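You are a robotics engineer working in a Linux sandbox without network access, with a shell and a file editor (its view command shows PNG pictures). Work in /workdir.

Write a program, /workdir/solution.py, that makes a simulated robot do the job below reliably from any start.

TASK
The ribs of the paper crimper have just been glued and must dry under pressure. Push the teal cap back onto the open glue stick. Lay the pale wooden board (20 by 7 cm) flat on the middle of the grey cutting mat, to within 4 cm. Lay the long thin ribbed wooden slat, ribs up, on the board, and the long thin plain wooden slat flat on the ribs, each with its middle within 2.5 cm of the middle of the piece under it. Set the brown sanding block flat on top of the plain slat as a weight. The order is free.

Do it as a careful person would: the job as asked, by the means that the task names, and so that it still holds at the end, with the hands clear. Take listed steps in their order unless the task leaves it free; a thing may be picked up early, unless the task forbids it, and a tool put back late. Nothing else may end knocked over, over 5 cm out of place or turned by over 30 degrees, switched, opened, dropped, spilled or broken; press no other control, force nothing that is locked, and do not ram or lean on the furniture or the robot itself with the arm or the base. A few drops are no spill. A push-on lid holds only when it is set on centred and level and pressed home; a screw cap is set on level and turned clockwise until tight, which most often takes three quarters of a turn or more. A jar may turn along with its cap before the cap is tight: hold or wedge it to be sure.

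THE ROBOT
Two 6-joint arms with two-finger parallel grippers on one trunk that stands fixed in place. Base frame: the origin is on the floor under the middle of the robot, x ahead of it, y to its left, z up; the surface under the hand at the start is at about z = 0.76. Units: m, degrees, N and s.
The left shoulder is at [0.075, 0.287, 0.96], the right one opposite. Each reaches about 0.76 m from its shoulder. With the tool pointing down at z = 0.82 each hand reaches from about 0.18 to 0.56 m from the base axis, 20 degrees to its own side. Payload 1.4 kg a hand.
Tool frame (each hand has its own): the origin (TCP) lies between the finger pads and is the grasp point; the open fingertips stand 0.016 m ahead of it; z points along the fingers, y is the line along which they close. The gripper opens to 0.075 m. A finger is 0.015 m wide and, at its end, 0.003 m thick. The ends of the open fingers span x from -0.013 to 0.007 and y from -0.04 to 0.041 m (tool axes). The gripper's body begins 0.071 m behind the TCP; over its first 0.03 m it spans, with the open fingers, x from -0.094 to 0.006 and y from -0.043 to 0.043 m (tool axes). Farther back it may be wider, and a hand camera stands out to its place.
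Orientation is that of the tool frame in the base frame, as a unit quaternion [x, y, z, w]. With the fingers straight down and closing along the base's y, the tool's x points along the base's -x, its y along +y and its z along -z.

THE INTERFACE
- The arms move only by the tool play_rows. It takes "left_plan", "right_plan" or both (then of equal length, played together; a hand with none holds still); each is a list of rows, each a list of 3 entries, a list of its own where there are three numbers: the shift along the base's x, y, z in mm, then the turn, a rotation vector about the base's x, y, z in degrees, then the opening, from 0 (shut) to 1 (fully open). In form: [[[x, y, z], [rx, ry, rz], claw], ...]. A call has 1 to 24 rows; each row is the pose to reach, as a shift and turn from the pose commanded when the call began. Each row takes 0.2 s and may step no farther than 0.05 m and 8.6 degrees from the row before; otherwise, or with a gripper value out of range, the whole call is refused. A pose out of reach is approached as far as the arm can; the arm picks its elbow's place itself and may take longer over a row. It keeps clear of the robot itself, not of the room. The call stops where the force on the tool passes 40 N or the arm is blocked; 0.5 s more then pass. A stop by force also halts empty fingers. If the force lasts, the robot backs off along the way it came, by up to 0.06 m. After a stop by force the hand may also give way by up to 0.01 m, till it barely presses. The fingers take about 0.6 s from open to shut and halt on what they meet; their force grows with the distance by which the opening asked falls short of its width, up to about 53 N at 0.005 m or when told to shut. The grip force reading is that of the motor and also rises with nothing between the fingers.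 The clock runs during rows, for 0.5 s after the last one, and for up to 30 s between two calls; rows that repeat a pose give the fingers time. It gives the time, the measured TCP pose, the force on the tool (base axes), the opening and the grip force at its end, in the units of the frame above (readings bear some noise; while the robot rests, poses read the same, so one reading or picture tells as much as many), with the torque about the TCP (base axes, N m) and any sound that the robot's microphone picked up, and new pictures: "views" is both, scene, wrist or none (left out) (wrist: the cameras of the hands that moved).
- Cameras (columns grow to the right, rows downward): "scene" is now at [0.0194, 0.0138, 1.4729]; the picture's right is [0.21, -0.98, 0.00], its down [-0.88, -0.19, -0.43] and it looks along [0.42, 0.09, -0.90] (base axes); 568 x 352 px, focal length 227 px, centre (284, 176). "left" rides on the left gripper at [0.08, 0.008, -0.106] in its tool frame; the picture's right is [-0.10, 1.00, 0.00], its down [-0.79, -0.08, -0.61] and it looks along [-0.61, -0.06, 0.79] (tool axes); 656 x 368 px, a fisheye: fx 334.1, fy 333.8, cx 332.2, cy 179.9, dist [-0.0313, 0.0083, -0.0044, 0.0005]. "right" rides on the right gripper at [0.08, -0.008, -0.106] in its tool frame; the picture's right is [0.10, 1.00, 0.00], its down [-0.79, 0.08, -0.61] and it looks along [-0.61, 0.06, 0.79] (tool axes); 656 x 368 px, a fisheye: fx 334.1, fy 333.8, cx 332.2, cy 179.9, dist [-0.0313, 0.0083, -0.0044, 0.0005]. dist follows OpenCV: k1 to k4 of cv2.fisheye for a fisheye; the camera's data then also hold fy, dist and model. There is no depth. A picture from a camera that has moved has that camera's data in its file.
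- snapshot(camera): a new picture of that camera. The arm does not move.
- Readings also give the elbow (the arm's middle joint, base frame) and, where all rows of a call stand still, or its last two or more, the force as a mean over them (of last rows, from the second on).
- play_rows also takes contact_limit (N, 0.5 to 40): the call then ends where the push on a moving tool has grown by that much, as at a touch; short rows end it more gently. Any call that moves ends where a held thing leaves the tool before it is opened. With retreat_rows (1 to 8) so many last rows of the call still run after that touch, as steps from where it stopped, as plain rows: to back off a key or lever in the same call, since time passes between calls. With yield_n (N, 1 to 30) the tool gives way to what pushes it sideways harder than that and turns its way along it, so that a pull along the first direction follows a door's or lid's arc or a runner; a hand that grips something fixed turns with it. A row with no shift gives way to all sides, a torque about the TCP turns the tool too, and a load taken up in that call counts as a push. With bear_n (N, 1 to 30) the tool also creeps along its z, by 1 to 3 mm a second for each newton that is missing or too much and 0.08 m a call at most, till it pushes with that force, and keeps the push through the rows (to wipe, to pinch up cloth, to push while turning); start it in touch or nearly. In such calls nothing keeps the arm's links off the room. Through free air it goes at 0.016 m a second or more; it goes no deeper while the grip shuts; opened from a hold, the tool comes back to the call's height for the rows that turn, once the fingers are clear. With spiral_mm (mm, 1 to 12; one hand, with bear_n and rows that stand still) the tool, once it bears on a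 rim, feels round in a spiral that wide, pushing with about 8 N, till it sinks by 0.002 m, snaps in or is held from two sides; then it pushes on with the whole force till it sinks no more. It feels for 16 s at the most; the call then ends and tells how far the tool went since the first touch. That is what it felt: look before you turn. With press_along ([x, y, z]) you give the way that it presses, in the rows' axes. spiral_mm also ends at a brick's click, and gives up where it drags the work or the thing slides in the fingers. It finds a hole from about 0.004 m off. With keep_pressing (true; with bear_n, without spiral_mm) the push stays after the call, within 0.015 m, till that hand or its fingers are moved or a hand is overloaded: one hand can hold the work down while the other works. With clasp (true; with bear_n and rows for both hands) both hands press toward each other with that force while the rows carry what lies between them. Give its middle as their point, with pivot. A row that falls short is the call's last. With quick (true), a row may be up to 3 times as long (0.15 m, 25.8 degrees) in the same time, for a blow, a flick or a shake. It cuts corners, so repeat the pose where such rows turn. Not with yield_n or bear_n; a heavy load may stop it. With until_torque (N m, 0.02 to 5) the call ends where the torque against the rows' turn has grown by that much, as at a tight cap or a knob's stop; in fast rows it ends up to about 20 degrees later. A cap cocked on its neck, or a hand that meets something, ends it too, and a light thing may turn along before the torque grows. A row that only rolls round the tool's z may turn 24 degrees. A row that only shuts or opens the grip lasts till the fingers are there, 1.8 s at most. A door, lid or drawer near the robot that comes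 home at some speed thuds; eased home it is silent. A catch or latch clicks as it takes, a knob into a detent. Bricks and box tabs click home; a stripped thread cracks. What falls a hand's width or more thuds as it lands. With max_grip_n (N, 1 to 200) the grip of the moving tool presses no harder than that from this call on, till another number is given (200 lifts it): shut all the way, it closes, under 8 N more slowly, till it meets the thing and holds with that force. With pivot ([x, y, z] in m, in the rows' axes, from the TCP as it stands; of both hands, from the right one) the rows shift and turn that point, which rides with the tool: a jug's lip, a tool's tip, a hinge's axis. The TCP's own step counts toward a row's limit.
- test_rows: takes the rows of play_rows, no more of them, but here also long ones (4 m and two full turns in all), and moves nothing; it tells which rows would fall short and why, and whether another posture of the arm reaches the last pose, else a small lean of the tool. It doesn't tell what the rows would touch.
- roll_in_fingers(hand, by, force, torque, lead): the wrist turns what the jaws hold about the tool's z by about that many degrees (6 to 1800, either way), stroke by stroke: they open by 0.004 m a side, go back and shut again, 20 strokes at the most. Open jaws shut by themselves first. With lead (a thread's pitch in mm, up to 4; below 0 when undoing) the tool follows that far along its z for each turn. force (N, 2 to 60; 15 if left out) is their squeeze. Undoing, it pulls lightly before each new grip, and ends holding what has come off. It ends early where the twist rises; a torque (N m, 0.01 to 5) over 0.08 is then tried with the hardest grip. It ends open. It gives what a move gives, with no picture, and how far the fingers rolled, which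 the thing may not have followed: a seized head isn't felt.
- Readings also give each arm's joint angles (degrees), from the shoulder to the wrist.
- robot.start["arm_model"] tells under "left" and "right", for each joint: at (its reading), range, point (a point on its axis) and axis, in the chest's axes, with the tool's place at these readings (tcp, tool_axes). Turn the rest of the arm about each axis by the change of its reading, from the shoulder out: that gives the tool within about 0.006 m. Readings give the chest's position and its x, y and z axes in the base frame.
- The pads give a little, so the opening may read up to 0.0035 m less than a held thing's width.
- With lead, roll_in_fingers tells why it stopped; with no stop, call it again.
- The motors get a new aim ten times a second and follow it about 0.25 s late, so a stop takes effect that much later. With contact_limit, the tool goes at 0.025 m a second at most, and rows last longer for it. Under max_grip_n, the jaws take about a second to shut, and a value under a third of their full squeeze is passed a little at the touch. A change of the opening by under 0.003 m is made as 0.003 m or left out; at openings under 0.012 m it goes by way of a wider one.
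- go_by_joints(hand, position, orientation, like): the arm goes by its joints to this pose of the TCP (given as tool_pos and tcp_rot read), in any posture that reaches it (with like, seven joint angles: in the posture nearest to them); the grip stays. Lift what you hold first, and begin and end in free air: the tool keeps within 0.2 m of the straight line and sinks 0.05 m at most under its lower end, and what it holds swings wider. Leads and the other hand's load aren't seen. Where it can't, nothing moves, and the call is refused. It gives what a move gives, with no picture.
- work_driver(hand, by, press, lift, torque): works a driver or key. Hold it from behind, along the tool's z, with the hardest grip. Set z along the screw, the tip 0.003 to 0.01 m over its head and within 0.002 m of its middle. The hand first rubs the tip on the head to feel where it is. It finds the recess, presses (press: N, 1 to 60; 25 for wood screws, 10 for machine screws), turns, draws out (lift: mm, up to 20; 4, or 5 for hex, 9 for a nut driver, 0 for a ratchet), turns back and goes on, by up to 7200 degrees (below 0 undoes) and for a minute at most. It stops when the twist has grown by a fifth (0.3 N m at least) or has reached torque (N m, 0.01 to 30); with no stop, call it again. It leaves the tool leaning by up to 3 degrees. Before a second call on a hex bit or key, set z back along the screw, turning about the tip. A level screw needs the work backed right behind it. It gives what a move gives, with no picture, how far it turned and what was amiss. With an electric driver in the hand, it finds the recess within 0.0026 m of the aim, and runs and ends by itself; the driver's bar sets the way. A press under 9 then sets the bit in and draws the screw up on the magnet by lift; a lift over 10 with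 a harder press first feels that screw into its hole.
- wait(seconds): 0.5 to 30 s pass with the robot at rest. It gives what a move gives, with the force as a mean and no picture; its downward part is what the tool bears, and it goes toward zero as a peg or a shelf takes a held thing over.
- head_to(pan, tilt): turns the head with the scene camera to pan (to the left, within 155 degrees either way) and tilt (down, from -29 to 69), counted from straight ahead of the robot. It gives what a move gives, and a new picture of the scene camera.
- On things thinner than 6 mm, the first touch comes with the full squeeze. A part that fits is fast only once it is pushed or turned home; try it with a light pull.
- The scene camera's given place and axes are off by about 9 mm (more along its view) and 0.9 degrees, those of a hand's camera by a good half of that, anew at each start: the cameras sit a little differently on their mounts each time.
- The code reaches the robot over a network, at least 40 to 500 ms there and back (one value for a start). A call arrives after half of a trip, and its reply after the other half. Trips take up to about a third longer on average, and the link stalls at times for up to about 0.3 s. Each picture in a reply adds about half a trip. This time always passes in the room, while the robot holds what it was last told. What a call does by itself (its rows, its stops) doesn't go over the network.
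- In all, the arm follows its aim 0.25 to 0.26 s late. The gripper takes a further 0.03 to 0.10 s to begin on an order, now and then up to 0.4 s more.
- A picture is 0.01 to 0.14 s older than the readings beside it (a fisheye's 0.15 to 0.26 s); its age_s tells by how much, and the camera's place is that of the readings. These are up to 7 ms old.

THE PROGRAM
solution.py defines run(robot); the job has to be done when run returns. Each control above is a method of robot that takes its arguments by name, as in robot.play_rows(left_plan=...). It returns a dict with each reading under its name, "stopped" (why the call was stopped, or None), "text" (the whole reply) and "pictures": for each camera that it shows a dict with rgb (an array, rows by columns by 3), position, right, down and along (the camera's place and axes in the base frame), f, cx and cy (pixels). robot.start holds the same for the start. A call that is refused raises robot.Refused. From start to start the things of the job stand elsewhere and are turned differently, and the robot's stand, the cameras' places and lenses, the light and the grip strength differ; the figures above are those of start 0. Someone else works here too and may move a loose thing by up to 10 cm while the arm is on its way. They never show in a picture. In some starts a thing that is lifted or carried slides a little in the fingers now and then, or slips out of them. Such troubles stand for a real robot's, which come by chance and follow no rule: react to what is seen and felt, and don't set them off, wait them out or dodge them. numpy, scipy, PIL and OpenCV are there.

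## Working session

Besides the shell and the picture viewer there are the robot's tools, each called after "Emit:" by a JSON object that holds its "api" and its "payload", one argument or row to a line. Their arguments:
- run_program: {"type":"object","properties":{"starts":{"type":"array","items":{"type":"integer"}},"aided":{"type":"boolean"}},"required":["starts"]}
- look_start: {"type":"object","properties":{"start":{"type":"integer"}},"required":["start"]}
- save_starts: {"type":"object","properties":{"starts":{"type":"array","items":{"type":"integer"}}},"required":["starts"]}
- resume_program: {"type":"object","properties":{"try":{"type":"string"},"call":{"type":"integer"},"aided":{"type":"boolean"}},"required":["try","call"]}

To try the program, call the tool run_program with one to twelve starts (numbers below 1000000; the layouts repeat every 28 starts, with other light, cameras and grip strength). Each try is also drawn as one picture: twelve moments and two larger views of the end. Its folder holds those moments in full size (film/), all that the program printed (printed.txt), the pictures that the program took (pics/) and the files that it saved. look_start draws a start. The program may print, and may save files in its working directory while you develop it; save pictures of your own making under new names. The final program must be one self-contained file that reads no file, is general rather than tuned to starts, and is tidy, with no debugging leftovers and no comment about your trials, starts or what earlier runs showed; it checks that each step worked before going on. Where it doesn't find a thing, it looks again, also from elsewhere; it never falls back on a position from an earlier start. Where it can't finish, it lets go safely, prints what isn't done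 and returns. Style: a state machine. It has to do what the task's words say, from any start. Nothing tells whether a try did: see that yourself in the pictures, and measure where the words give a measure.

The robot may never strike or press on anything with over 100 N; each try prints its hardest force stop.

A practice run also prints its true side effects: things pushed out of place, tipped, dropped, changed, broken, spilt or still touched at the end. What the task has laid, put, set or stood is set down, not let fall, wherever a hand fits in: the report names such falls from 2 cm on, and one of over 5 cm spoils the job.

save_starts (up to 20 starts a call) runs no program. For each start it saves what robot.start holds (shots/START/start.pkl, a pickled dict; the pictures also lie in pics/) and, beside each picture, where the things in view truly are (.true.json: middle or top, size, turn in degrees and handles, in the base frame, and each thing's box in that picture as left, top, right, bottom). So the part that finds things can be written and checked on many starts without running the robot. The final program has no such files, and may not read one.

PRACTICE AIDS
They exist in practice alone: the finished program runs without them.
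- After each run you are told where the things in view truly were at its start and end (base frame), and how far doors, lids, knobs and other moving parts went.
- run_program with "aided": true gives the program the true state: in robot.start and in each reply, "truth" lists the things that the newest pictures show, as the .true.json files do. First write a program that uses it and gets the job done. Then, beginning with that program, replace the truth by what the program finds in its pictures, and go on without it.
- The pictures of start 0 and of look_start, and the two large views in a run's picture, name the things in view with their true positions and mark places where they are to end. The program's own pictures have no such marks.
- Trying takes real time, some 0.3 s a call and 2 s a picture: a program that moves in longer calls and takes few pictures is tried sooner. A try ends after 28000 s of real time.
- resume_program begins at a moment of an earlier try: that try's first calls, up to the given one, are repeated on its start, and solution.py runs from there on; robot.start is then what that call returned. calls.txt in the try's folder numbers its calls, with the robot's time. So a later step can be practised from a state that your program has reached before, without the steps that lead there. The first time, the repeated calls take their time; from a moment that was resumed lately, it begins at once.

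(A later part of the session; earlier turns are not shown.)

```bash
cd /workdir && cat src/c_0things.py src/c_mat.py src/d_arm.py
```

```text
# ---------------------------------------------------------------- things

TABLE_TOP = 0.760
MAT_TOP = 0.762
MAT_HALF = np.array([0.161, 0.237])
# Hues: redness and its spread, blueness and its spread.
WOOD, RIBS, CORK = (0.01, 0.04, -0.33, 0.09), (0.06, 0.06, -0.41, 0.11), (0.22, 0.065, -0.32, 0.16)
TEAL, PURPLE = (-0.4, 0.16, 0.0, 0.25), (0.4, 0.16, 0.55, 0.19)


@dataclass(frozen=True, eq=False)
class Thing:
    """A box or an upright cylinder. Its pose is the middle of its underside, x along its length."""

    name: str
    length: float
    width: float
    height: float
    hue: tuple = None
    tips_at: float = 0.0
    opening: float = 0.0
    squeeze: float = 0.0
    pose: Pose = None

    def at(self, pose):
        return replace(self, pose=pose)

    @property
    def round(self):
        return self.length == self.width

    @property
    def half(self):
        return np.array([self.length, self.width]) / 2

    @property
    def bottom(self):
        return self.pose.p[2]

    @property
    def top(self):
        return self.bottom + self.height

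    @cached_property
    def cloud(self):
        """Points that fill the underside, in the thing's own frame."""
        if self.round:
            return heading(np.arange(0, 360, 30)) * self.width / 2
        return combinations(*(np.linspace(-half, half, 2 + int(half / 0.008)) for half in self.half), [0])

    @cached_property
    def corners(self):
        """Those of the underside, counterclockwise."""
        if self.round:
            return heading(np.arange(0, 360, 12)) * self.width / 2
        return np.array([(1, 1, 0), (-1, 1, 0), (-1, -1, 0), (1, -1, 0)]) * [*self.half, 0]

    def gap(self, points):
        """Level distance of points from the outline, below zero inside it."""
        local = abs((points - self.pose.p) @ self.pose.R[:, :2])
        if self.round:
            return norm(local) - self.width / 2
        beyond = local - self.half
        return norm(np.maximum(beyond, 0)) + np.minimum(beyond.max(-1), 0)

    def gap_to(self, other):
        return min(self.gap(other.pose.apply(other.cloud)).min(), other.gap(self.pose.apply(self.cloud)).min())

    def hides(self, eye, points, margin=0.002):
        """Whether the thing stands between the eye and each of the points."""
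        to_local = self.pose.inverse()
        start = to_local.apply(eye) - self.height / 2 * Z
        ray = to_local.apply(points) - self.height / 2 * Z - start + 1e-9
        half = np.array([*self.half, self.height / 2]) + [margin, margin, 0]
        near, far = (-np.sign(ray) * half - start) / ray, (np.sign(ray) * half - start) / ray
        return np.maximum(near.max(-1), 0) < np.minimum(far.min(-1), 0.998)


BOARD = Thing("board", 0.2, 0.06, 0.012, WOOD, tips_at=0.002, opening=0.075, squeeze=50)
RIBBED = Thing("ribbed slat", 0.292, 0.02, 0.005, RIBS, tips_at=0.0, opening=0.032, squeeze=50)
PLAIN = Thing("plain slat", 0.292, 0.02, 0.003, WOOD, tips_at=0.0, opening=0.032, squeeze=50)
BLOCK = Thing("sanding block", 0.11, 0.062, 0.03, CORK, tips_at=0.005, opening=0.075, squeeze=40)
CAP = Thing("cap", 0.025, 0.025, 0.024, TEAL, tips_at=0.007, opening=0.045, squeeze=30)
STICK = Thing("glue stick", 0.025, 0.025, 0.094, TEAL, tips_at=0.06, opening=0.045, squeeze=20)
STACK = (BOARD, RIBBED, PLAIN, BLOCK)
THINGS = STACK + (STICK, CAP)

# Heights on the glue stick: the cap's rim when it is home, the top of the neck, the top of the glue.
SEAT, NECK, TIP = 0.070, 0.081, 0.089
OPEN_STICK = replace(STICK, height=TIP, hue=PURPLE)


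def covered(eye, points, things, margin):
    """Which of the points some thing hides from the eye."""
    return np.any([np.zeros(points.shape[:-1], bool)] + [thing.hides(eye, points, margin) for thing in things], 0)


def on_mat(mat, points, margin=0.0):
    return (abs((points - mat.p) @ mat.R[:, :2]) < MAT_HALF - margin).all(-1)


def ground_under(mat, thing):
    """Height of the mat where the thing reaches onto it, else of the table."""
    return MAT_TOP if on_mat(mat, thing.pose.apply(thing.cloud)).mean() > 0.25 else TABLE_TOP


# ---------------------------------------------------------------- the mat as a landmark

INCH = 0.0254
SQUARE_EDGE, MAT_EDGE, GRID_LINE = range(3)


def mat_marks():
    """Points, normals (toward the lighter or yellower side) and kinds of the mat's edges and lines."""
    marks = []
    frames = [((k * INCH, k * INCH), (-1) ** k, SQUARE_EDGE) for k in (1, 2, 3, 4)] + [(MAT_HALF, 1, MAT_EDGE)]
    for across, along, i in ((X, Y, 0), (Y, X, 1)):
        for (half, polarity, kind), side in itertools.product(frames, (1, -1)):
            for s in np.arange(0.004 - half[1 - i], half[1 - i] - 0.003, 0.005):
                marks.append((side * half[i] * across + s * along, side * polarity * across, kind))
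        lines, cells = ((5, 8), (8, 5))[i]
        for line, cell in itertools.product(range(-lines, lines + 1), np.arange(-cells, cells) + 0.5):
            if max(abs(line), abs(cell)) > 4:
                marks += [(INCH * (line * across + (cell + s) * along), across, GRID_LINE) for s in (-0.2, 0.2)]
    return tuple(np.array(column) for column in zip(*marks))


MARK_POINTS, MARK_NORMALS, MARK_KINDS = mat_marks()


def mat_evidence(view):
    """Per pixel: looks like the mat's ground, like its dark print, like the table."""
    shown = view.hidden < 0.5
    bright = cv2.dilate(view.light * shown, np.ones((41, 41), np.uint8))
    relative = view.light / (cv2.GaussianBlur(bright, (0, 0), 12) + 1)
    classes = [(view.yellow < 0.3) & (relative > 0.72),
               (view.yellow < 0.08) & (relative < 0.62) & (relative > 0.2),
               view.yellow > 0.42]
    return (np.stack(classes, -1) & shown[..., None]).astype(np.float32)


def search_mat(view, guess, reach, yaws, scales, step=0.004):
    """Coarse search round a guess; gives the pose at which the mat appears, and its apparent scale."""
    radius = np.hypot(*MAT_HALF) if max(abs(yaw) for yaw in yaws) > 15 else MAT_HALF + 0.025
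    half = np.broadcast_to(radius, 2)
    ground = plane_grid(guess, *(half + reach), step)
    evidence = view.sample(mat_evidence(view), view.project(ground))
    best = (-np.inf,)
    for yaw, scale in itertools.product(yaws, scales):
        local = abs(plane_grid(level_pose(0, 0, 0, -yaw), *half, step)[..., :2]) / scale
        ring = local.max(-1) // INCH
        dark, inside = (ring == 1) | (ring == 3), (local < MAT_HALF).all(-1)
        rim = (local < MAT_HALF + 0.025).all(-1) & ~inside
        template = np.stack([np.select([dark, ring < 4, inside, rim], [-2, 1, 0.3, -0.5]),
                             np.select([dark, inside], [2, -2]),
                             np.select([inside, rim], [-0.3, 0.5])], -1).astype(np.float32)
        _, score, _, (column, row) = cv2.minMaxLoc(cv2.matchTemplate(evidence, template, cv2.TM_CCORR))
        if score > best[0]:
            middle = ground[row + template.shape[0] // 2, column + template.shape[1] // 2]
            best = (score, Pose(middle, guess.R @ turn(Z, yaw)), scale)
    return best[1:]


def register(view, mat, covariance, things, search):
    """Fits the camera's pose to the mat; the fit's x is the step from view.pose."""
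    points, outward = mat.apply(MARK_POINTS), MARK_NORMALS @ mat.R.T
    tangents = np.cross(outward, Z)
    uncovered = ~covered(view.pose.p, points, things, 0.005)
    start = None
    if search:
        apparent, scale = search_mat(view, mat, 0.08, (-6, -3, 0, 3, 6), (0.9, 0.95, 1, 1.05, 1.1))
        relative = apparent.inverse() @ view.pose
        start = (mat @ Pose(relative.p / scale, relative.R)).minus(view.pose)

    def marks_at(x, radius):
        pixels, normals, scale = image_normals(view, points, tangents, outward, view.pose.nudged(x))
        spacing = scale * INCH * 1000
        resolved = np.where(MARK_KINDS == GRID_LINE, (spacing > 12) & (radius in (2, 3)), spacing > 4)
        usable = view.shows(pixels) & uncovered & resolved
        kinds = MARK_KINDS[usable, None]

        def respond(scan):
            light, yellow = scan.read(view.light), scan.read(view.yellow)
            level = np.percentile(light, 90, axis=1, keepdims=True) + 10
            grey = [scan.at(yellow, k) < 0.33 for k in (-4, 0, 4)]
            return np.select([kinds == SQUARE_EDGE, kinds == MAT_EDGE],
                             [scan.rise(light) / level / 0.15 * (grey[0] & grey[2]), scan.rise(yellow) / 0.1 * grey[0]],
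                             scan.dip(light) / level / 0.015 * grey[1])

        return Marks(lambda y: view.project(points[usable], view.pose.nudged(y)), normals[usable], respond,
                     np.array([1.0, 0.5, 0.45])[kinds[:, 0]])

    return fit_edges(view, marks_at, covariance, POSE_STEPS, start)


def mat_white(view, mat, things):
    """The colour in which the mat's ground appears; None if too little of it shows."""
    points = mat.apply(MARK_POINTS[MARK_KINDS == GRID_LINE] + [0.008, 0.008, 0])
    pixels = view.project(points)
    colours = view.sample(view.rgb, pixels)[view.shows(pixels) & ~covered(view.pose.p, points, things, 0.01)]
    colours = colours[colours.max(1) < 250]
    return np.median(colours, 0) if len(colours) > 25 else None


# ---------------------------------------------------------------- arms and hands

UPPER_ARM, FOREARM, WRIST, HAND, CRANK, SHOULDER = 0.264, np.array([0.245, 0.0, 0.06]), 0.074, 0.1663, 0.044, 0.02
MOVING_JOINTS = [0, 1, 3, 4, 5, 6]
JOINT_LAG = np.array([0.2, 0.62, 0.5, 0.55, 0.35, 0.4])
JOINT_STIFFNESS = np.array([80, 80, 80, 12, 10, 10])
STRAIGHT_ELBOW, FOLDED_ELBOW = 19, 146
HAND_WEIGHT_AT = np.array([-0.04, 0, -0.1])
FULL_OPENING = 0.075
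# Outline of a finger as its hand's camera sees it: x, distance outside the pad, z.
FINGER_OUTLINE = np.array([[8.3, 23.5, -57.5], [7.6, 6.1, -14.2], [7.1, 1.7, 12.9],
                           [5.0, 0, 15.7], [-6.4, 0, 16.1], [-36.1, 0, -23.0]]) / 1000
FINGER_ROOT = np.array([[9, 0, -70], [9, 30, -70], [-72, 0, -70], [-72, 30, -70]]) / 1000
FINGERTIP = np.array([0.0, 0.0, 0.014])


def on_finger(points, side, opening):
    return (points + [0, opening / 2, 0]) * [1, side, 1]


class Arm:
    """An arm's kinematics, with the errors of its readings learnt from pictures of the mat.

    The learnt state: joint offsets (6), give under weight (6), shift of the base (3), turn of
    the camera about the fingertips (3), and a small pose error (6) that only holds nearby.
    """

    SPREAD = np.r_[1.5, 2.5, 2.5, 3.5, 2, 3, 1e-3, 1, 1.5, 2, 2, 1e-3, [0.015] * 3, [0.25] * 3, [6e-4] * 3, [0.1] * 3]
    USUAL = np.r_[np.zeros(6), 0, 1.4, 1.5, 3.0, 5.0, 0, np.zeros(12)]
    NEARBY = slice(18, 24)

    def __init__(self, name, start):
        model = start["arm_model"][name]
        self.name, self.side = name, 1 if name == "left" else -1
        self.base = np.array(start["chest position"]) + [*model["point"][0][:2], model["point"][1][2]]
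        self.limits = np.array(model["range"])[MOVING_JOINTS]
        self.limits[2, 1] = FOLDED_ELBOW
        self.state, self.covariance = self.USUAL.copy(), np.diag(self.SPREAD ** 2)
        self.joints = None
        self.read(start)
        self.aim, self.claw = self.joints, 1.0
        self.mount = self.forward(self.joints).inverse() @ View(start["pictures"][name]).pose
        self.mount_information = np.diag(1 / np.array([0.005] * 3 + [0.35] * 3) ** 2)
        self.finger_fits = 0
        self.calibrated = False

    def read(self, reply):
        rotation = Rotation.from_quat(reply[f"{self.name}_tcp_rot"]).as_matrix()
        joints = self.inverse(Pose(np.array(reply[f"{self.name}_tool_pos"]), rotation))
        told = np.array(reply[f"{self.name}_joint angles"])[MOVING_JOINTS]
        if abs(joints - told).max() > 1:
            joints = told
        if self.joints is not None:
            self._forget(np.exp(-np.linalg.norm(joints - self.joints) / 25))
        self.joints = joints
        self.opening = reply[f"{self.name}_opening"]
        self.force = np.array(reply[f"{self.name}_wrist_force"])

    def _forget(self, kept):
        factor = np.ones(len(self.state))
        factor[self.NEARBY] = kept
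        self.state = self.state * factor
        self.covariance = self.covariance * np.outer(factor, factor) + np.diag((1 - factor ** 2) * self.SPREAD ** 2)

    def chain(self, joints):
        """The tool's pose, and a point on each joint's axis with that axis."""
        side = self.side
        links = [(np.zeros(3), -side * Z, 0), (SHOULDER * X, Y, 0), (UPPER_ARM * Z, Y, 90),
                 (FOREARM, Y, 0), (WRIST * X, side * Z, 90), (np.zeros(3), -side * X, 0)]
        p, R, points, axes = self.base, np.eye(3), [], []
        for k, (link, axis, zero) in enumerate(links):
            p, R = p + R @ link, R @ turn(axis, joints[..., k] - zero)
            points.append(p + np.zeros(R.shape[:-1]))
            axes.append(R @ axis)
        return Pose(p + R @ [HAND, 0, -CRANK], R @ turn(Y, 90)), np.stack(points, -2), np.stack(axes, -2)

    def forward(self, joints):
        return self.chain(joints)[0]

    def inverse(self, pose):
        """Joint angles for a pose; beyond its reach the elbow is straight."""
        wrist = pose.p - pose.R @ [CRANK, 0, HAND] - self.base
        swing = bearing(wrist)
        R = turn(Z, -swing) @ pose.R
        pitch = 90 - np.degrees(np.arctan2(R[..., 0, 2], -R[..., 2, 2]))
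        yaw = np.degrees(np.arcsin(np.clip(R[..., 1, 2], -1, 1)))
        R = turn(Z, -yaw) @ turn(Y, -pitch) @ R
        roll = np.degrees(np.arctan2(R[..., 1, 0], -R[..., 2, 0]))
        out = norm(wrist[..., :2]) - SHOULDER - WRIST * np.cos(np.radians(pitch))
        up = wrist[..., 2] + WRIST * np.sin(np.radians(pitch))
        forearm = norm(FOREARM)
        bend = np.arccos(np.clip((out ** 2 + up ** 2 - UPPER_ARM ** 2 - forearm ** 2) / (2 * UPPER_ARM * forearm), -1, 1))
        shoulder = np.degrees(np.arctan2(out, up) - np.arctan2(forearm * np.sin(bend), UPPER_ARM + forearm * np.cos(bend)))
        elbow = np.degrees(bend + np.arctan2(FOREARM[2], FOREARM[0]))
        return np.stack([-self.side * swing, shoulder, elbow, pitch + 90 - shoulder - elbow,
                         90 + self.side * yaw, -self.side * roll], -1)

    def _joint_errors(self, joints, state):
        tool, points, axes = self.chain(joints)
        lever = (tool.p + tool.R @ HAND_WEIGHT_AT)[..., None, :] - points
        return state[:6] + state[6:12] * np.cross(lever, axes)[..., 2]

    def true_pose(self, joints, state=None):
        state = self.state if state is None else state
        tool = self.forward(joints + self._joint_errors(joints, state))
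        return tool.shifted(state[12:15]).nudged(state[self.NEARBY])

    @property
    def pose(self):
        return self.true_pose(self.joints)

    def joints_for(self, pose):
        """Joint readings that put the tool truly at this pose, and the degrees left to their limits."""
        true = self.inverse(pose.nudged(-self.state[self.NEARBY]).shifted(-self.state[12:15]))
        joints = true - self._joint_errors(true - self.state[:6], self.state)
        spare = np.minimum(joints - self.limits[:, 0], self.limits[:, 1] - joints).min(-1)
        return joints, np.minimum(spare, (np.minimum(true, joints)[..., 2] - STRAIGHT_ELBOW) / 2)

    def camera_in_tool(self, state=None):
        twist = from_rotvec((self.state if state is None else state)[15:18])
        return Pose(FINGERTIP - twist @ FINGERTIP, twist) @ self.mount

    def camera_pose(self, state=None):
        return self.true_pose(self.joints, state) @ self.camera_in_tool(state)

    def fit_fingers(self, view):
        """Finds where the camera sits on the hand from the outline of the empty fingers."""
        points, tangents, outward = [], [], []
        for side in (1, -1):
            corners = on_finger(FINGER_OUTLINE, side, self.opening)
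            for a, b, count in zip(corners, corners[1:], (10, 12, 3, 6, 14)):
                points += [a + (b - a) * (k + 0.5) / count for k in range(count)]
                tangents += [unit(b - a)] * count
                outward += [side * unit(np.cross(a - self.mount.p, b - a))] * count
        points, tangents, outward = np.array(points), np.array(tangents), np.array(outward)

        def respond(scan):
            light = scan.read(view.light)
            return scan.rise(light) / 40 * (scan.at(light, -4) < 85)

        def marks_at(x, radius):
            normals = image_normals(view, points, tangents, outward, self.mount.nudged(x))[1]
            return Marks(lambda y: view.project(points, self.mount.nudged(y)), normals, respond, np.ones(len(points)))

        fit = fit_edges(view, marks_at, np.linalg.inv(self.mount_information), POSE_STEPS, noise=1.0)
        if fit.share > 0.5:
            self.mount = self.mount.nudged(fit.x)
            self.mount_information = self.mount_information + fit.information
            self.finger_fits += 1
        return fit

    def hide_hand(self, view):
        camera = self.camera_in_tool()
        for side in (1, -1):
            for part in (FINGER_OUTLINE[1:], np.r_[FINGER_OUTLINE[[0, 1, 5]], FINGER_ROOT]):
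                view.hide(view.project(on_finger(part, side, self.opening), camera), 2)
        body = [(x, y, z) for x in (-0.094, 0.006) for y in (-0.06, 0.06) for z in (-0.06, -0.1)]
        view.hide(view.project(body, camera), 2)

    def learn(self, view, mat, things):
        """Sets the view's pose from the readings and the mat, and improves the arm's model by it."""
        view.pose = expected = self.camera_pose()
        slope = jacobian(lambda state: self.camera_pose(state).minus(expected), self.state, self.SPREAD * 1e-2)[1]
        for doubt in (0.0, 0.1) if self.calibrated else (0.0,):
            believed = self.covariance + doubt * np.diag(self.SPREAD ** 2)
            covariance = slope @ believed @ slope.T + np.diag(np.array([2e-4] * 3 + [0.04] * 3) ** 2)
            fit = register(view, mat, 2 * covariance, things, search=not self.calibrated)
            if fit.agreeing >= (25 if self.calibrated and not doubt else 80) and fit.share > 0.75:
                precision = np.linalg.inv(covariance)
                gain = believed @ slope.T @ precision
                self.state = self.state + gain @ fit.x
                self.covariance = believed - gain @ (covariance - np.linalg.inv(precision + fit.information / 2)) @ gain.T
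                view.pose = expected.nudged(fit.x)
                self.calibrated = True
                break
        return fit
```

```bash
cd /workdir && cat src/e_planning.py
```

```text
# ---------------------------------------------------------------- planning

HOVER = 0.04
SAFE_HEIGHT = 0.875
CARRY_GAP = 0.022
CAP_TILT = 15
TILTS = (0, 8, 14, 20, 25, 30, 35, 40, 45)
PAD_MIDDLE = np.array([-0.001, 0, 0.01])
TIP_CORNERS = np.array([[7.1, 1.7, 12.9], [5.0, 0, 15.7], [-6.4, 0, 16.1]]) / 1000
TIP_SKIN = 0.0014
BOARD_TOLERANCE = 0.036
STICK_LEEWAY = 0.037
DETOUR_COST = 6.0
CLIMB_COST = 2.5
PLATFORM = Thing("the robot's own platform", 0.33, 0.9, 0.85, pose=level_pose(0, 0, 0, 0))


class Trouble(Exception):
    """A step did not work."""


@dataclass
class Body:
    """Points in the tool's frame, each with the room that it needs."""

    points: np.ndarray
    margins: np.ndarray

    @staticmethod
    def of_hand(opening):
        z = np.array([16, 8, 0, -10, -20, -32, -45, -58, -70])
        back, thick = np.interp(-z, (-16, 23, 70), (-7, -36, -72)), np.interp(-z, (-16, 14, 58), (3, 7, 24))
        finger = np.concatenate([np.stack([7 + k * (back - 7), thick, z], 1) for k in (0, 0.5, 1)]) / 1000
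        fingers = np.r_[on_finger(finger, 1, opening), on_finger(finger, -1, opening)]
        housing = combinations(np.linspace(-0.094, 0.01, 5), np.linspace(-0.046, 0.046, 5), (-0.071, -0.105))
        camera = np.array([[0.05, 0, -0.125], [0.086, 0, -0.113]])
        return Body(np.r_[fingers, housing, camera],
                    np.r_[0.0055 - 0.08 * fingers[:, 2], np.full(len(housing), 0.014), 0.03, 0.032])

    def carrying(self, thing, held):
        return Body(np.r_[self.points, held.apply(thing.cloud)], np.r_[self.margins, np.full(len(thing.cloud), 0.01)])


def tips_below(axes, opening):
    """How far the fingertips reach under the TCP."""
    tips = np.r_[on_finger(TIP_CORNERS, 1, opening), on_finger(TIP_CORNERS, -1, opening)]
    return TIP_SKIN - (axes[..., 2, :] @ tips.T).min(-1)


def ways_to_hold(thing, leaning):
    """Tool poses in the thing's frame, and how awkward each is."""
    reach = max(thing.length / 2 - (0.013 if thing.width < 0.03 else 0.035), 0)
    offsets = np.linspace(-reach, reach, 1 + 2 * round(reach / 0.015))
    yaws = np.arange(-180, 180, 15) if thing.round else (0, 180)
    steepest = np.degrees(np.arcsin(min((thing.height - 0.003) / thing.width, 0.33))) if leaning else 0
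    yaw, tilt, lean, offset = combinations(yaws, TILTS, np.unique(steepest * np.linspace(-1, 1, 7)), offsets).T
    axes = tool_axes(yaw, tilt, lean)
    places = offset[:, None] * X - axes @ PAD_MIDDLE
    places[:, 2] = np.where(lean == 0, thing.tips_at, 0.001) + tips_below(axes, thing.opening)
    droop = offset / (0.08 if thing.width < 0.03 else 0.2 * thing.length)
    return Pose(places, axes), droop ** 2 + ((tilt - 14) / 20) ** 2 + (lean / 8) ** 2


def rate(arm, tools, body, obstacles):
    """Cost of coming down to each tool pose; infinite where the arm or the hand doesn't get there."""
    spare = np.minimum(arm.joints_for(tools)[1], arm.joints_for(tools.shifted(HOVER * Z))[1])
    cost = np.full(spare.shape, np.inf)
    within = spare > 2
    points = tools[within].apply(body.points)
    room = np.full(points.shape[:-1], 1.0)
    for obstacle in [*obstacles, PLATFORM]:
        room = np.minimum(room, np.maximum(obstacle.gap(points), points[..., 2] - obstacle.top))
    room = (room - body.margins).min(-1)
    cost[within] = np.where(room > 0, (4 / spare[within]) ** 2 + 2 * np.maximum(1 - room / 0.012, 0), np.inf)
    return cost


def in_the_way(thing, others):
    return [other for other in others if other.name != thing.name and other.top > thing.bottom + 0.0025]


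@dataclass
class Transfer:
    """Which arm takes which thing how, and where it puts it."""

    arm: Arm
    thing: Thing
    grasp: Pose
    target: Pose
    cost: float


class Picks:
    """The ways in which the arms can take a thing where it lies; with no pose, anywhere."""

    def __init__(self, arms, thing, others, leaning=False):
        self.thing, self.hand = thing, Body.of_hand(thing.opening)
        grasps, awkward = ways_to_hold(thing, leaning)
        self.options = []
        for arm in arms:
            cost = awkward
            if thing.pose is not None:
                cost = cost + rate(arm, thing.pose @ grasps, self.hand, in_the_way(thing, others))
            if np.isfinite(cost).any():
                self.options.append((arm, grasps[np.isfinite(cost)], cost[np.isfinite(cost)]))

    def to(self, target, others):
        """The transfers to the target, cheapest first."""
        placed = self.thing.at(target)
        obstacles = in_the_way(placed, others)
        if any(placed.gap_to(obstacle) < 0.01 for obstacle in obstacles):
            return []
        transfers = []
        for (arm, grasps, cost), flip in itertools.product(self.options, (0,) if placed.round else (0, 180)):
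            pose = target.turned(Z, flip)
            cost = cost + rate(arm, pose @ grasps, self.hand, obstacles)
            transfers += [Transfer(arm, self.thing, grasps[k], pose, cost[k]) for k in np.argsort(cost)[:3] if cost[k] < np.inf]
        return sorted(transfers, key=lambda transfer: transfer.cost)

    def cost_to(self, target, others):
        return min((transfer.cost for transfer in self.to(target, others)), default=np.inf)


def capping_transfers(arms, cap, stick, others):
    """Transfers of the cap to its seat; the cap's own turn is free."""
    picks, transfers = Picks(arms, cap, others), []
    seats = Pose(stick.pose.p + SEAT * Z, turn(Z, np.arange(-180, 180, 15)))
    for arm, grasps, costs in picks.options:
        for k in np.argsort(costs)[:60]:
            tools = seats @ grasps[k]
            tipped = seats @ tipped_cap(grasps[k], CAP_TILT) @ grasps[k]
            cost = costs[k] + sum(rate(arm, poses, picks.hand, []) for poses in (tools, tools.shifted(-0.05 * Z), tipped))
            cost += (wrap(tool_angles(grasps[k].R)[0] + seats.yaw - bearing(stick.pose.p - arm.base)) / 25) ** 2
            if cost.min() < np.inf:
                transfers.append(Transfer(arm, cap, grasps[k], seats[cost.argmin()], cost.min()))
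    return sorted(transfers, key=lambda transfer: transfer.cost)


def tipped_cap(grasp, degrees):
    """The cap's own turn about the middle of its rim when the hand is tilted farther."""
    return Pose(np.zeros(3), turn(grasp.R[:, 1], -degrees))


def stack_on(board_pose):
    """The four pieces as they are to lie."""
    bottoms = np.cumsum([0] + [thing.height for thing in STACK])
    return [thing.at(board_pose.shifted(bottom * Z)) for thing, bottom in zip(STACK, bottoms)]


def lane(board_pose):
    """The room that the stack needs."""
    return replace(BOARD, length=RIBBED.length + 0.01, width=BOARD.width + 0.03, pose=board_pose)


def stick_spots(mat, stick, home, board, loose):
    """Where the glue stick might stand while the stack is built, with the cost of taking it there and home."""
    along, across = board.R[:, 0], board.R[:, 1] * np.sign((home - board.p) @ board.R[:, 1])
    spots = [(0.0, stick)]
    shifts = [(1, STICK_LEEWAY * across)] + [(2, 0.12 * across + ahead * along) for ahead in (0, -0.07, 0.07)]
    for transfers, shift in shifts:
        standing = stick.at(Pose(home + shift, stick.pose.R))
        if on_mat(mat, standing.pose.p, 0.015) and all(standing.gap_to(thing) > 0.01 for thing in loose):
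            spots.append((transfers * DETOUR_COST, standing))
    room_at_home = lane(board).gap(home + STICK_LEEWAY * across) > 0.005
    return spots[:3] if room_at_home else []


def plan_layout(arms, mat, scene, level, stick_home):
    """Where the board is to lie and where the glue stick is to stand, so that all that is left can be stacked."""
    stick = scene[STICK.name]
    boards = [(0.0, scene[BOARD.name].pose, level)] if level else []
    if level < 2:
        shifts = [np.zeros(3), *(radius * heading(angle) for radius in (0.014, 0.026) for angle in range(0, 360, 45))]
        boards += [(DETOUR_COST * level + (norm(shift) / 0.022) ** 2 + (yaw / 60) ** 2, Pose(mat.p + shift, turn(Z, yaw)), 0)
                   for shift in shifts for yaw in range(-90, 90, 10)]
    layouts = []
    for cost, board, done in boards:
        cost += DETOUR_COST / 2 * sum(lane(board).gap_to(scene[thing.name]) < 0 for thing in STACK[max(done, 1):])
        layouts += [(cost + more, board, done, standing)
                    for more, standing in stick_spots(mat, stick, stick_home, board, [scene[thing.name] for thing in STACK])]
    direct = [Picks(arms, scene[thing.name], [stick]) for thing in STACK]
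    regrasped = [Picks(arms, thing, []) for thing in STACK]
    least = [min([DETOUR_COST] + [cost.min() for _, _, cost in picks.options]) for picks in direct]
    rated, bound = [], np.inf
    for cost, board, done, standing in sorted(layouts, key=lambda layout: layout[0]):
        cost, obstacle, moves = cost + sum(least[done:]), [replace(standing, length=0.031, width=0.031)], []
        for k, placed in list(enumerate(stack_on(board)))[done:]:
            if cost < bound:
                transfers = direct[k].to(placed.pose, obstacle)
                step = transfers[0].cost if transfers else np.inf
                if step > DETOUR_COST + least[k]:
                    step = min(step, DETOUR_COST + least[k] + regrasped[k].cost_to(placed.pose, obstacle))
                cost += step - least[k]
                moves += transfers[:1]
        if cost < bound:
            rated.append((cost, board, standing, moves))
            bound = min(bound, cost + CLIMB_COST)
    best, best_cost = None, np.inf
    for cost, board, standing, moves in sorted(rated, key=lambda layout: layout[0])[:30]:
        for move in moves:
            if cost < best_cost and climbs(move, standing, mat):
                cost += CLIMB_COST
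        if cost < best_cost:
            best, best_cost = (board, standing), cost
    if best is None:
        raise Trouble("there is no way to build the stack")
    return best


def climbs(transfer, stick, mat):
    """Whether the thing would have to be carried over the glue stick."""
    way, cost = carrying_route(transfer, transfer.thing.pose @ transfer.grasp, transfer.target @ transfer.grasp, [stick], mat)
    return cost == np.inf or (way @ transfer.grasp.inverse()).p[:, 2].max() > MAT_TOP + 0.07


def homing_transfers(arms, stick, home, others):
    """Transfers that take the glue stick back to where it stood, or as near as there is room."""
    picks, transfers = Picks(arms, stick, others), []
    for radius, angle in [(0, 0), *combinations((0.02, STICK_LEEWAY), range(0, 360, 30))]:
        target = Pose(home + radius * heading(angle), stick.pose.R)
        transfers += [replace(transfer, cost=transfer.cost + radius / 0.03) for transfer in picks.to(target, others)[:1]]
    return sorted(transfers, key=lambda transfer: transfer.cost)


def parking_transfers(arms, mat, thing, others, board):
    """Transfers to free spots on the mat from which the thing can go onto the stack later."""
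    final = next(placed for placed in stack_on(board) if placed.name == thing.name)
    stick = [other for other in others if other.name == STICK.name]
    picks = Picks(arms, thing, others, leaning=True)
    spots = []
    for x, y, yaw in combinations(*(np.arange(0.04 - half, half - 0.03, 0.03) for half in MAT_HALF), range(0, 180, 15)):
        spot = mat @ level_pose(x, y, 0, yaw)
        spots.append((apart(spot, thing.pose) / 0.15 + abs(wrap(spot.yaw - thing.pose.yaw, 180)) / 90, thing.at(spot)))
    neighbours = [other for other in others if other.name != thing.name] + ([] if thing.name == BOARD.name else [lane(board)])
    transfers, tried = [], 0
    for effort, parked in sorted(spots, key=lambda spot: spot[0]):
        overhang = (abs(mat.inverse().apply(parked.pose.apply(parked.corners))[:, :2]) - MAT_HALF).max()
        if overhang > thing.length / 8 or any(parked.gap_to(other) < 0.02 for other in neighbours):
            continue
        there = picks.to(parked.pose, others)
        onward = Picks(arms, parked, others).cost_to(final.pose, stick) if there else np.inf
        transfers += [replace(transfer, cost=transfer.cost + effort + min(onward, 50)) for transfer in there[:1]]
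        tried += 1 if onward == np.inf else 8
        if tried > 400:
            break
    return sorted(transfers, key=lambda transfer: transfer.cost)


def route(arm, start, goal, body, obstacles, floor, mat):
    """A low, short and free way between two tool poses, by one point between; with its cost.

    The poses begin and end straight over `start` and `goal`, as high as is needed there.
    """
    first, last = (np.r_[pose.p, tool_angles(pose.R)] for pose in (start, goal))
    for end in (first, last):
        swing = bearing(end[:3] - arm.base)
        end[3] = swing + wrap(end[3] - swing)
    asides = [np.zeros(3), *(radius * heading(angle) for radius in (0.06, 0.12, 0.19) for angle in range(0, 360, 45))]
    vias = (first + last) / 2 + np.array([[*aside, yaw, tilt, 0] for aside in asides
                                          for yaw, tilt in ((0, 0), (25, 0), (-25, 0), (50, 0), (-50, 0), (0, 12))])[:, None]
    u = np.linspace(0, 1, 16)[:, None]
    ways = np.concatenate([first + u * (vias - first), vias + u[1:] * (last - vias)], 1)
    poses = Pose(ways[..., :3], tool_axes(*np.moveaxis(ways[..., 3:], -1, 0)))
    points = poses.apply(body.points)
    travel = np.cumsum(norm(np.diff(points, axis=1, prepend=points[:, :1])).max(-1), 1)
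    margins = body.margins + np.minimum(0.3 * np.minimum(travel, travel[:, -1:] - travel), 0.012)[..., None]
    needed = np.full(margins.shape, floor)
    for obstacle in [*obstacles, PLATFORM]:
        over = obstacle.top + np.maximum(CARRY_GAP, body.margins)
        needed = np.where(obstacle.gap(points) < margins, np.maximum(needed, over), needed)
    heights = poses.p[..., 2] + np.maximum(needed - points[..., 2], 0).max(-1)
    ramps = 1.5 * np.maximum(abs(travel[:, :, None] - travel[:, None]) - 0.015, 0)
    heights = (heights[:, None] - ramps).max(-1)
    heights = np.minimum(np.maximum.accumulate(heights, 1), np.maximum.accumulate(heights[:, ::-1], 1)[:, ::-1])
    poses = Pose(np.dstack([poses.p[..., :2], heights]), poses.R)
    off_mat = np.maximum(abs(mat.inverse().apply(points)[..., :2]) - MAT_HALF, 0).max((2, 3)).mean(1)
    costs = 30 * (heights - ways[..., 2]).max(1) + 3 * travel[:, -1] + 10 * off_mat
    spare = arm.joints_for(poses)[1]
    costs[spare.min(1) < min(0.5, arm.joints_for(start)[1] - 0.5)] = np.inf
    return poses[costs.argmin()], costs.min()


def carrying_route(transfer, start, goal, others, mat):
    body = Body.of_hand(transfer.thing.width).carrying(transfer.thing, transfer.grasp.inverse())
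    obstacles = [other for other in others if other.name != transfer.thing.name]
    return route(transfer.arm, start, goal, body, obstacles, MAT_TOP + CARRY_GAP, mat)


def easiest(transfers, others, mat):
    """The transfer that is best with its way counted in; None if none has a way."""
    best, best_cost = None, np.inf
    for k, transfer in enumerate(transfers[:16]):
        if best is None or (k < 6 and transfer.cost < best_cost - 2):
            start, goal = transfer.thing.pose @ transfer.grasp, transfer.target @ transfer.grasp
            cost = transfer.cost + carrying_route(transfer, start, goal, others, mat)[1]
            if cost < best_cost:
                best, best_cost = transfer, cost
    return best


def viewpoint(arm, point, yaw):
    """A pose high over all things from which the hand's camera sees the point well."""
    swing = wrap(bearing(point - arm.base) - yaw)
    turned, tilt, distance = combinations((0, 0.5, 1), range(0, 41, 5), np.arange(0.24, 0.5, 0.02)).T
    axes = tool_axes(yaw + turned * swing, tilt)
    sight = arm.mount.R @ turn(X, 13) @ Z
    poses = Pose(point - rotate(axes, arm.mount.p + distance[:, None] * sight), axes)
    fits = (arm.joints_for(poses)[1] > 4) & (poses.p[:, 2] > SAFE_HEIGHT + 0.02)
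    if not fits.any():
        raise Trouble(f"the {arm.name} hand can't look there")
    return poses[np.where(fits, distance / 0.04 + tilt / 20 + turned * abs(swing) / 30, np.inf).argmin()]


def seated_grasp(thing, tool, planned):
    """The tool's pose in the thing's frame once the shut pads have squared and centred the thing."""
    measured = thing.pose.inverse() @ tool
    yaw, _, lean = tool_angles(planned.R)
    axes = tool_axes(yaw, tool_angles(measured.R)[1], lean)
    across = heading(yaw + 90)
    return Pose(measured.p - across * (across @ (measured.p + axes @ PAD_MIDDLE)), axes)


def displacement(before, after):
    """How far the ends of a thing have moved."""
    turned = 0 if before.round else abs(wrap(before.pose.yaw - after.pose.yaw, 180))
    return norm(before.pose.p - after.pose.p) + np.radians(turned) * before.length / 2


def stacked(scene, mat):
    """How many pieces lie as they should, from the board up."""
    if BOARD.name not in scene or apart(scene[BOARD.name].pose, mat) > BOARD_TOLERANCE or scene[BOARD.name].bottom > MAT_TOP + 0.001:
        return 0
    for level, (aside, askew) in enumerate(((0.012, 10), (0.005, 2.5), (0.0065, 15)), 1):
        if STACK[level].name not in scene:
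            return level
        offset = place_on(scene, level).inverse() @ scene[STACK[level].name].pose
        if (abs(offset.p) > (0.016, aside, 0.001)).any() or abs(wrap(offset.yaw, 180)) > askew:
            return level
    return len(STACK)


def place_on(scene, level):
    """Where the piece of this level belongs, on the pieces as they lie."""
    under = scene[STACK[level - 1].name]
    place = under.pose.shifted(under.height * Z)
    if STACK[level] is BLOCK:
        across = place.R[:, 1]
        place = place.shifted(0.6 * across * (across @ (scene[RIBBED.name].pose.p - place.p)))
    return place
```

```bash
cd /workdir && cat src/f_motion.py src/g_0finding.py
```

```text
# ---------------------------------------------------------------- moving

FAST, CAREFUL, SLOW = 0.022, 0.012, 0.003
PARKED = {"left": Pose(np.array([0.22, 0.44, 1.0]), tool_axes(30, 10)),
          "right": Pose(np.array([0.25, -0.34, 1.02]), tool_axes(-5, 10))}


class Driver:
    """Moves the arms, keeping track of what each was last told."""

    def __init__(self, robot, arms):
        self.robot, self.arms = robot, arms
        self.heard = ""

    def read(self, reply):
        for arm in self.arms:
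            arm.read(reply)
        self.heard += str(reply.get("heard") or "")

    def play(self, arm, aims, **options):
        steps = arm.forward(np.array(aims)).minus(arm.forward(arm.aim))
        rows = [[(1000 * step[:3]).tolist(), step[3:].tolist(), float(arm.claw)] for step in steps]
        reply = self.robot.play_rows(**{f"{arm.name}_plan": rows}, views="none", **options)
        self.read(reply)
        arm.aim = aims[-1]
        if reply["stopped"] or "out of reach" in reply["text"]:
            arm.aim = arm.joints
            raise Trouble(f"the {arm.name} arm was stopped: {reply['stopped'] or 'out of reach'}")

    def settle(self):
        """Waits till the arms are at rest, since pictures are older than the readings."""
        for _ in range(4):
            before = [arm.joints for arm in self.arms]
            self.read(self.robot.wait(seconds=0.5))
            if all(abs(arm.joints - joints).max() < 0.3 for arm, joints in zip(self.arms, before)):
                break

    def follow(self, arm, poses, pace):
        """Goes through stacked tool poses at `pace` m a row, easing in and out and leading the joints' friction."""
        path = np.vstack([arm.joints, arm.joints_for(poses)[0]])
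        tools = arm.forward(path)
        steps = tools[1:].minus(tools[:-1])
        turns = np.maximum(norm(steps[:, 3:]), 0.7 * abs(np.diff(path, axis=0)).max(1))
        marks = np.r_[0, np.cumsum(np.maximum(norm(steps[:, :3]) / pace, turns / min(3.8, 800 * pace)))]
        calls = int(marks[-1] // 22) + 1
        u = np.linspace(0, 1, max(3, int(marks[-1] / calls) + 2))[1:]
        for call in range(calls):
            times = marks[-1] * (call + u - 0.6 * np.sin(2 * np.pi * u) / (2 * np.pi)) / calls
            aims, lead, before = [], arm.aim - arm.joints, arm.joints
            for joints in np.stack([np.interp(times, marks, column) for column in path.T], 1):
                lead, before = np.clip(lead + 5 * (joints - before), -JOINT_LAG, JOINT_LAG), joints
                aims.append(joints + lead)
            self.play(arm, aims + aims[-1:])

    def line(self, arm, goal, pace):
        start = arm.pose
        self.follow(arm, start.nudged(np.linspace(0, 1, 13)[1:, None] * goal.minus(start)), pace)

    def push(self, arm, shift):
        """Shifts the aim, wherever the tool gets to."""
        aim = arm.inverse(arm.forward(arm.aim).shifted(shift))
        self.play(arm, [(arm.aim + aim) / 2, aim, aim])

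    def press(self, arm, pose, more):
        """Presses straight down by some newtons more, and keeps the tool over the pose."""
        tool, points, axes = arm.chain(arm.joints)
        give = np.degrees(np.cross(axes, tool.p - points) @ (-more * Z) / JOINT_STIFFNESS)
        drift = arm.joints - arm.joints_for(pose.shifted((arm.pose.p[2] - pose.p[2]) * Z))[0]
        aim = arm.aim + give - 0.6 * drift
        self.play(arm, [(arm.aim + aim) / 2, aim, aim])

    def relax(self, arm):
        """Takes back a push."""
        aim = arm.joints + np.clip(arm.aim - arm.joints, -JOINT_LAG, JOINT_LAG)
        self.play(arm, [arm.aim + (aim - arm.aim) * u for u in (0.3, 0.6, 1, 1)])

    def touch_down(self, arm, goal, deepest):
        """Lowers the hand to the goal and on, till it is held up; gives how far over the goal that is."""
        depth = 0.003
        self.line(arm, goal.shifted(-depth * Z), SLOW)
        while arm.pose.p[2] - goal.p[2] + depth < 0.002:
            if depth > deepest:
                raise Trouble("the hand finds nothing to rest on")
            self.push(arm, -0.002 * Z)
            depth += 0.002
        return arm.pose.p[2] - goal.p[2]

    def grip(self, arm, opening, squeeze=None):
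        arm.claw = min(opening / FULL_OPENING, 1.0)
        self.play(arm, [arm.aim] * 3, **({"max_grip_n": squeeze} if squeeze else {}))


# ---------------------------------------------------------------- finding things

STICK_FOOT, RIB_PITCH = 0.0155, 0.0065
HUES = (WOOD, RIBS, CORK, TEAL, PURPLE)
ROUNDING = {CORK: 0.004, TEAL: 0.0006, PURPLE: 0.001}
LABEL = Thing("label", 0.025, 0.025, SEAT - STICK_FOOT, TEAL, pose=level_pose(0, 0, STICK_FOOT, 0))
GLUE = Thing("glue", 0.0176, 0.0176, TIP - NECK, PURPLE, pose=level_pose(0, 0, NECK, 0))
RIB = Thing("rib", 0.248, 0.0028, 0.001, RIBS)


def coloured_parts(thing):
    """The parts of a thing that have one hue, in its own frame."""
    if thing.hue is RIBS:
        return [RIB.at(level_pose(0, k * RIB_PITCH, 0.003, 0)) for k in (-1, 0, 1)]
    if thing.hue is PURPLE:
        return [LABEL, GLUE]
    if thing.name == STICK.name:
        return [replace(LABEL, height=thing.height - STICK_FOOT)]
    return [thing.at(level_pose(0, 0, 0, 0))]


def outline(thing, eye):
    """Marks on the edges that show from the eye, in the thing's frame: points, tangents, weights, hues."""
    marks = []
    for part in coloured_parts(thing):
        rounding = ROUNDING.get(part.hue, 0.0)
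        corners = part.pose.apply(part.corners * [*(1 - rounding / part.half), 0] + rounding * Z)
        sides, up = np.roll(corners, -1, 0) - corners, (part.height - 2 * rounding) * Z
        facing = (np.cross(sides, Z) * (eye - corners)).sum(1) > 0
        edges = []
        for corner, side, faces, faced in zip(corners, sides, facing, np.roll(facing, 1)):
            between_ribs = part.hue is RIBS and side[0] != 0 and abs(corner[1]) < RIB_PITCH
            if faces and part.height > 0.004:
                edges.append((corner, side, 0.45 if part.hue is WOOD else 1))
            if part.hue in (WOOD, RIBS) or not (faces or part is LABEL):
                edges.append((corner + up, side, 0.45 if between_ribs else 1))
            if faces != faced and part.height > 0.015:
                edges.append((corner + up * faces, -up if faces else up, 1))
        for start, edge, weight in edges:
            count = max(1, round(norm(edge) / (0.008 if norm(edge) > 0.15 else 0.004)))
            points = start + edge * (np.arange(count)[:, None] + 0.5) / count
            points += rounding * unit(np.cross(points - eye, edge))
            marks += [(point, unit(edge), weight, HUES.index(part.hue)) for point in points]
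    return tuple(np.array(column) for column in zip(*marks))


def edge_response(view, scan, hue):
    """How well each place on the scan lines fits an edge with this hue on its inner side."""
    if hue is RIBS:
        return np.sqrt(np.maximum(-scan.rise(scan.read(view.red)), 0) / 0.018)
    if hue is WOOD:
        gate = scan.at(scan.read(view.blue), -4) < -0.12
    else:
        likeness = scan.read(view.likeness(hue))
        gate = np.clip((scan.at(likeness, -4) - scan.at(likeness, 4)) / 0.3, 0, 1)
    contrasts = scan.read(view.contrasts)
    level = np.percentile(contrasts[..., 0], 75, axis=1, keepdims=True) + 30
    return np.sqrt(gate * norm(scan.rise(contrasts)) / level / 0.06)


def fit_thing(view, thing, pose_at, spreads, others):
    """Fits a thing's outline; pose_at gives its pose for a state whose numbers have these spreads."""
    eye = view.pose.p

    def marks_at(x, radius):
        pose = pose_at(x)
        local, tangents, weights, hues = outline(thing, pose.inverse().apply(eye))
        points, tangents = pose.apply(local), tangents @ pose.R.T
        pixels, normals, scale = image_normals(view, points, tangents, unit(np.cross(points - eye, tangents)))
        usable = view.shows(pixels) & ~covered(eye, points, others, 0.003) & ((weights > 0.5) | (scale > 0.8))

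        def respond(scan):
            return sum((hues[usable, None] == k) * edge_response(view, scan, HUES[k]) for k in np.unique(hues[usable]))

        return Marks(lambda y: view.project(pose_at(y).apply(local[usable])), normals[usable], respond, weights[usable])

    return fit_edges(view, marks_at, np.diag(np.square(spreads)), 1e-2 * np.array(spreads))


def slid(thing, x):
    """A lying thing's pose after a shift along and across itself and a turn."""
    return thing.pose @ level_pose(x[0], x[1], 0, x[2])


def fit_lying(view, thing, others, spread=0.004):
    turn_spread = 1e-3 if thing.round else np.degrees(spread / (thing.length / 2))
    return fit_thing(view, thing, lambda x: slid(thing, x), (spread * (2 if thing.length > 0.25 else 1), spread, turn_spread), others)


def hue_share(view, thing, others):
    """How much of a thing's top shows, and how much of that has its hue."""
    points = thing.pose.apply(thing.cloud * [0.9 if thing.length > 0.25 else 0.6, 0.6, 0] + thing.height * Z)
    pixels = view.project(points)
    shown = view.shows(pixels) & ~covered(view.pose.p, points, others, 0.003)
    return shown.mean(), view.sample(view.likeness(thing.hue), pixels[shown]).mean() if shown.any() else 0.0


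def candidates(view, thing, middle, reach, others, step=0.003):
    """The likeliest places of a thing within reach of the middle, by its hue and shape."""
    half = thing.length / 2 + 0.018
    layers = [(part.hue, part.bottom + part.height * share) for part in coloured_parts(thing) for share in (0.3, 0.6, 0.9)]
    evidence = 0
    for hue, height in layers if thing.round else [(thing.hue, 0.7 * thing.height)]:
        points = plane_grid(level_pose(*middle[:2], MAT_TOP + height, 0), reach + half, reach + half, step)
        pixels = view.project(points)
        shown = view.shows(pixels) & ~covered(view.pose.p, points, others, 0.002)
        evidence = evidence + (view.sample(view.likeness(hue), pixels) - np.float32(0.3)) * shown
    scores, yaws = [], [0] if thing.round else np.arange(0, 180, np.degrees(0.008 / half))
    for yaw in yaws:
        gap = thing.at(level_pose(0, 0, 0, yaw)).gap(plane_grid(level_pose(0, 0, 0, 0), half, half, step))
        inside, around = gap < -(0.005 if thing.round else 0.002), (gap > 0.004) & (gap < 0.016)
        template = inside / inside.sum() - (0.3 if thing.round else 0.7) * around / around.sum()
        scores.append(cv2.matchTemplate(evidence, template.astype(np.float32), cv2.TM_CCORR))
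    scores, turned = np.max(scores, 0), np.argmax(scores, 0)
    margin = len(template) // 2
    places, found = points[margin:-margin, margin:-margin], []
    for _ in range(4):
        best = np.unravel_index(scores.argmax(), scores.shape)
        found.append(thing.at(level_pose(*places[best][:2], MAT_TOP, yaws[turned[best]])))
        scores[found[-1].gap(places) < 0.005] = -np.inf
    return found
```

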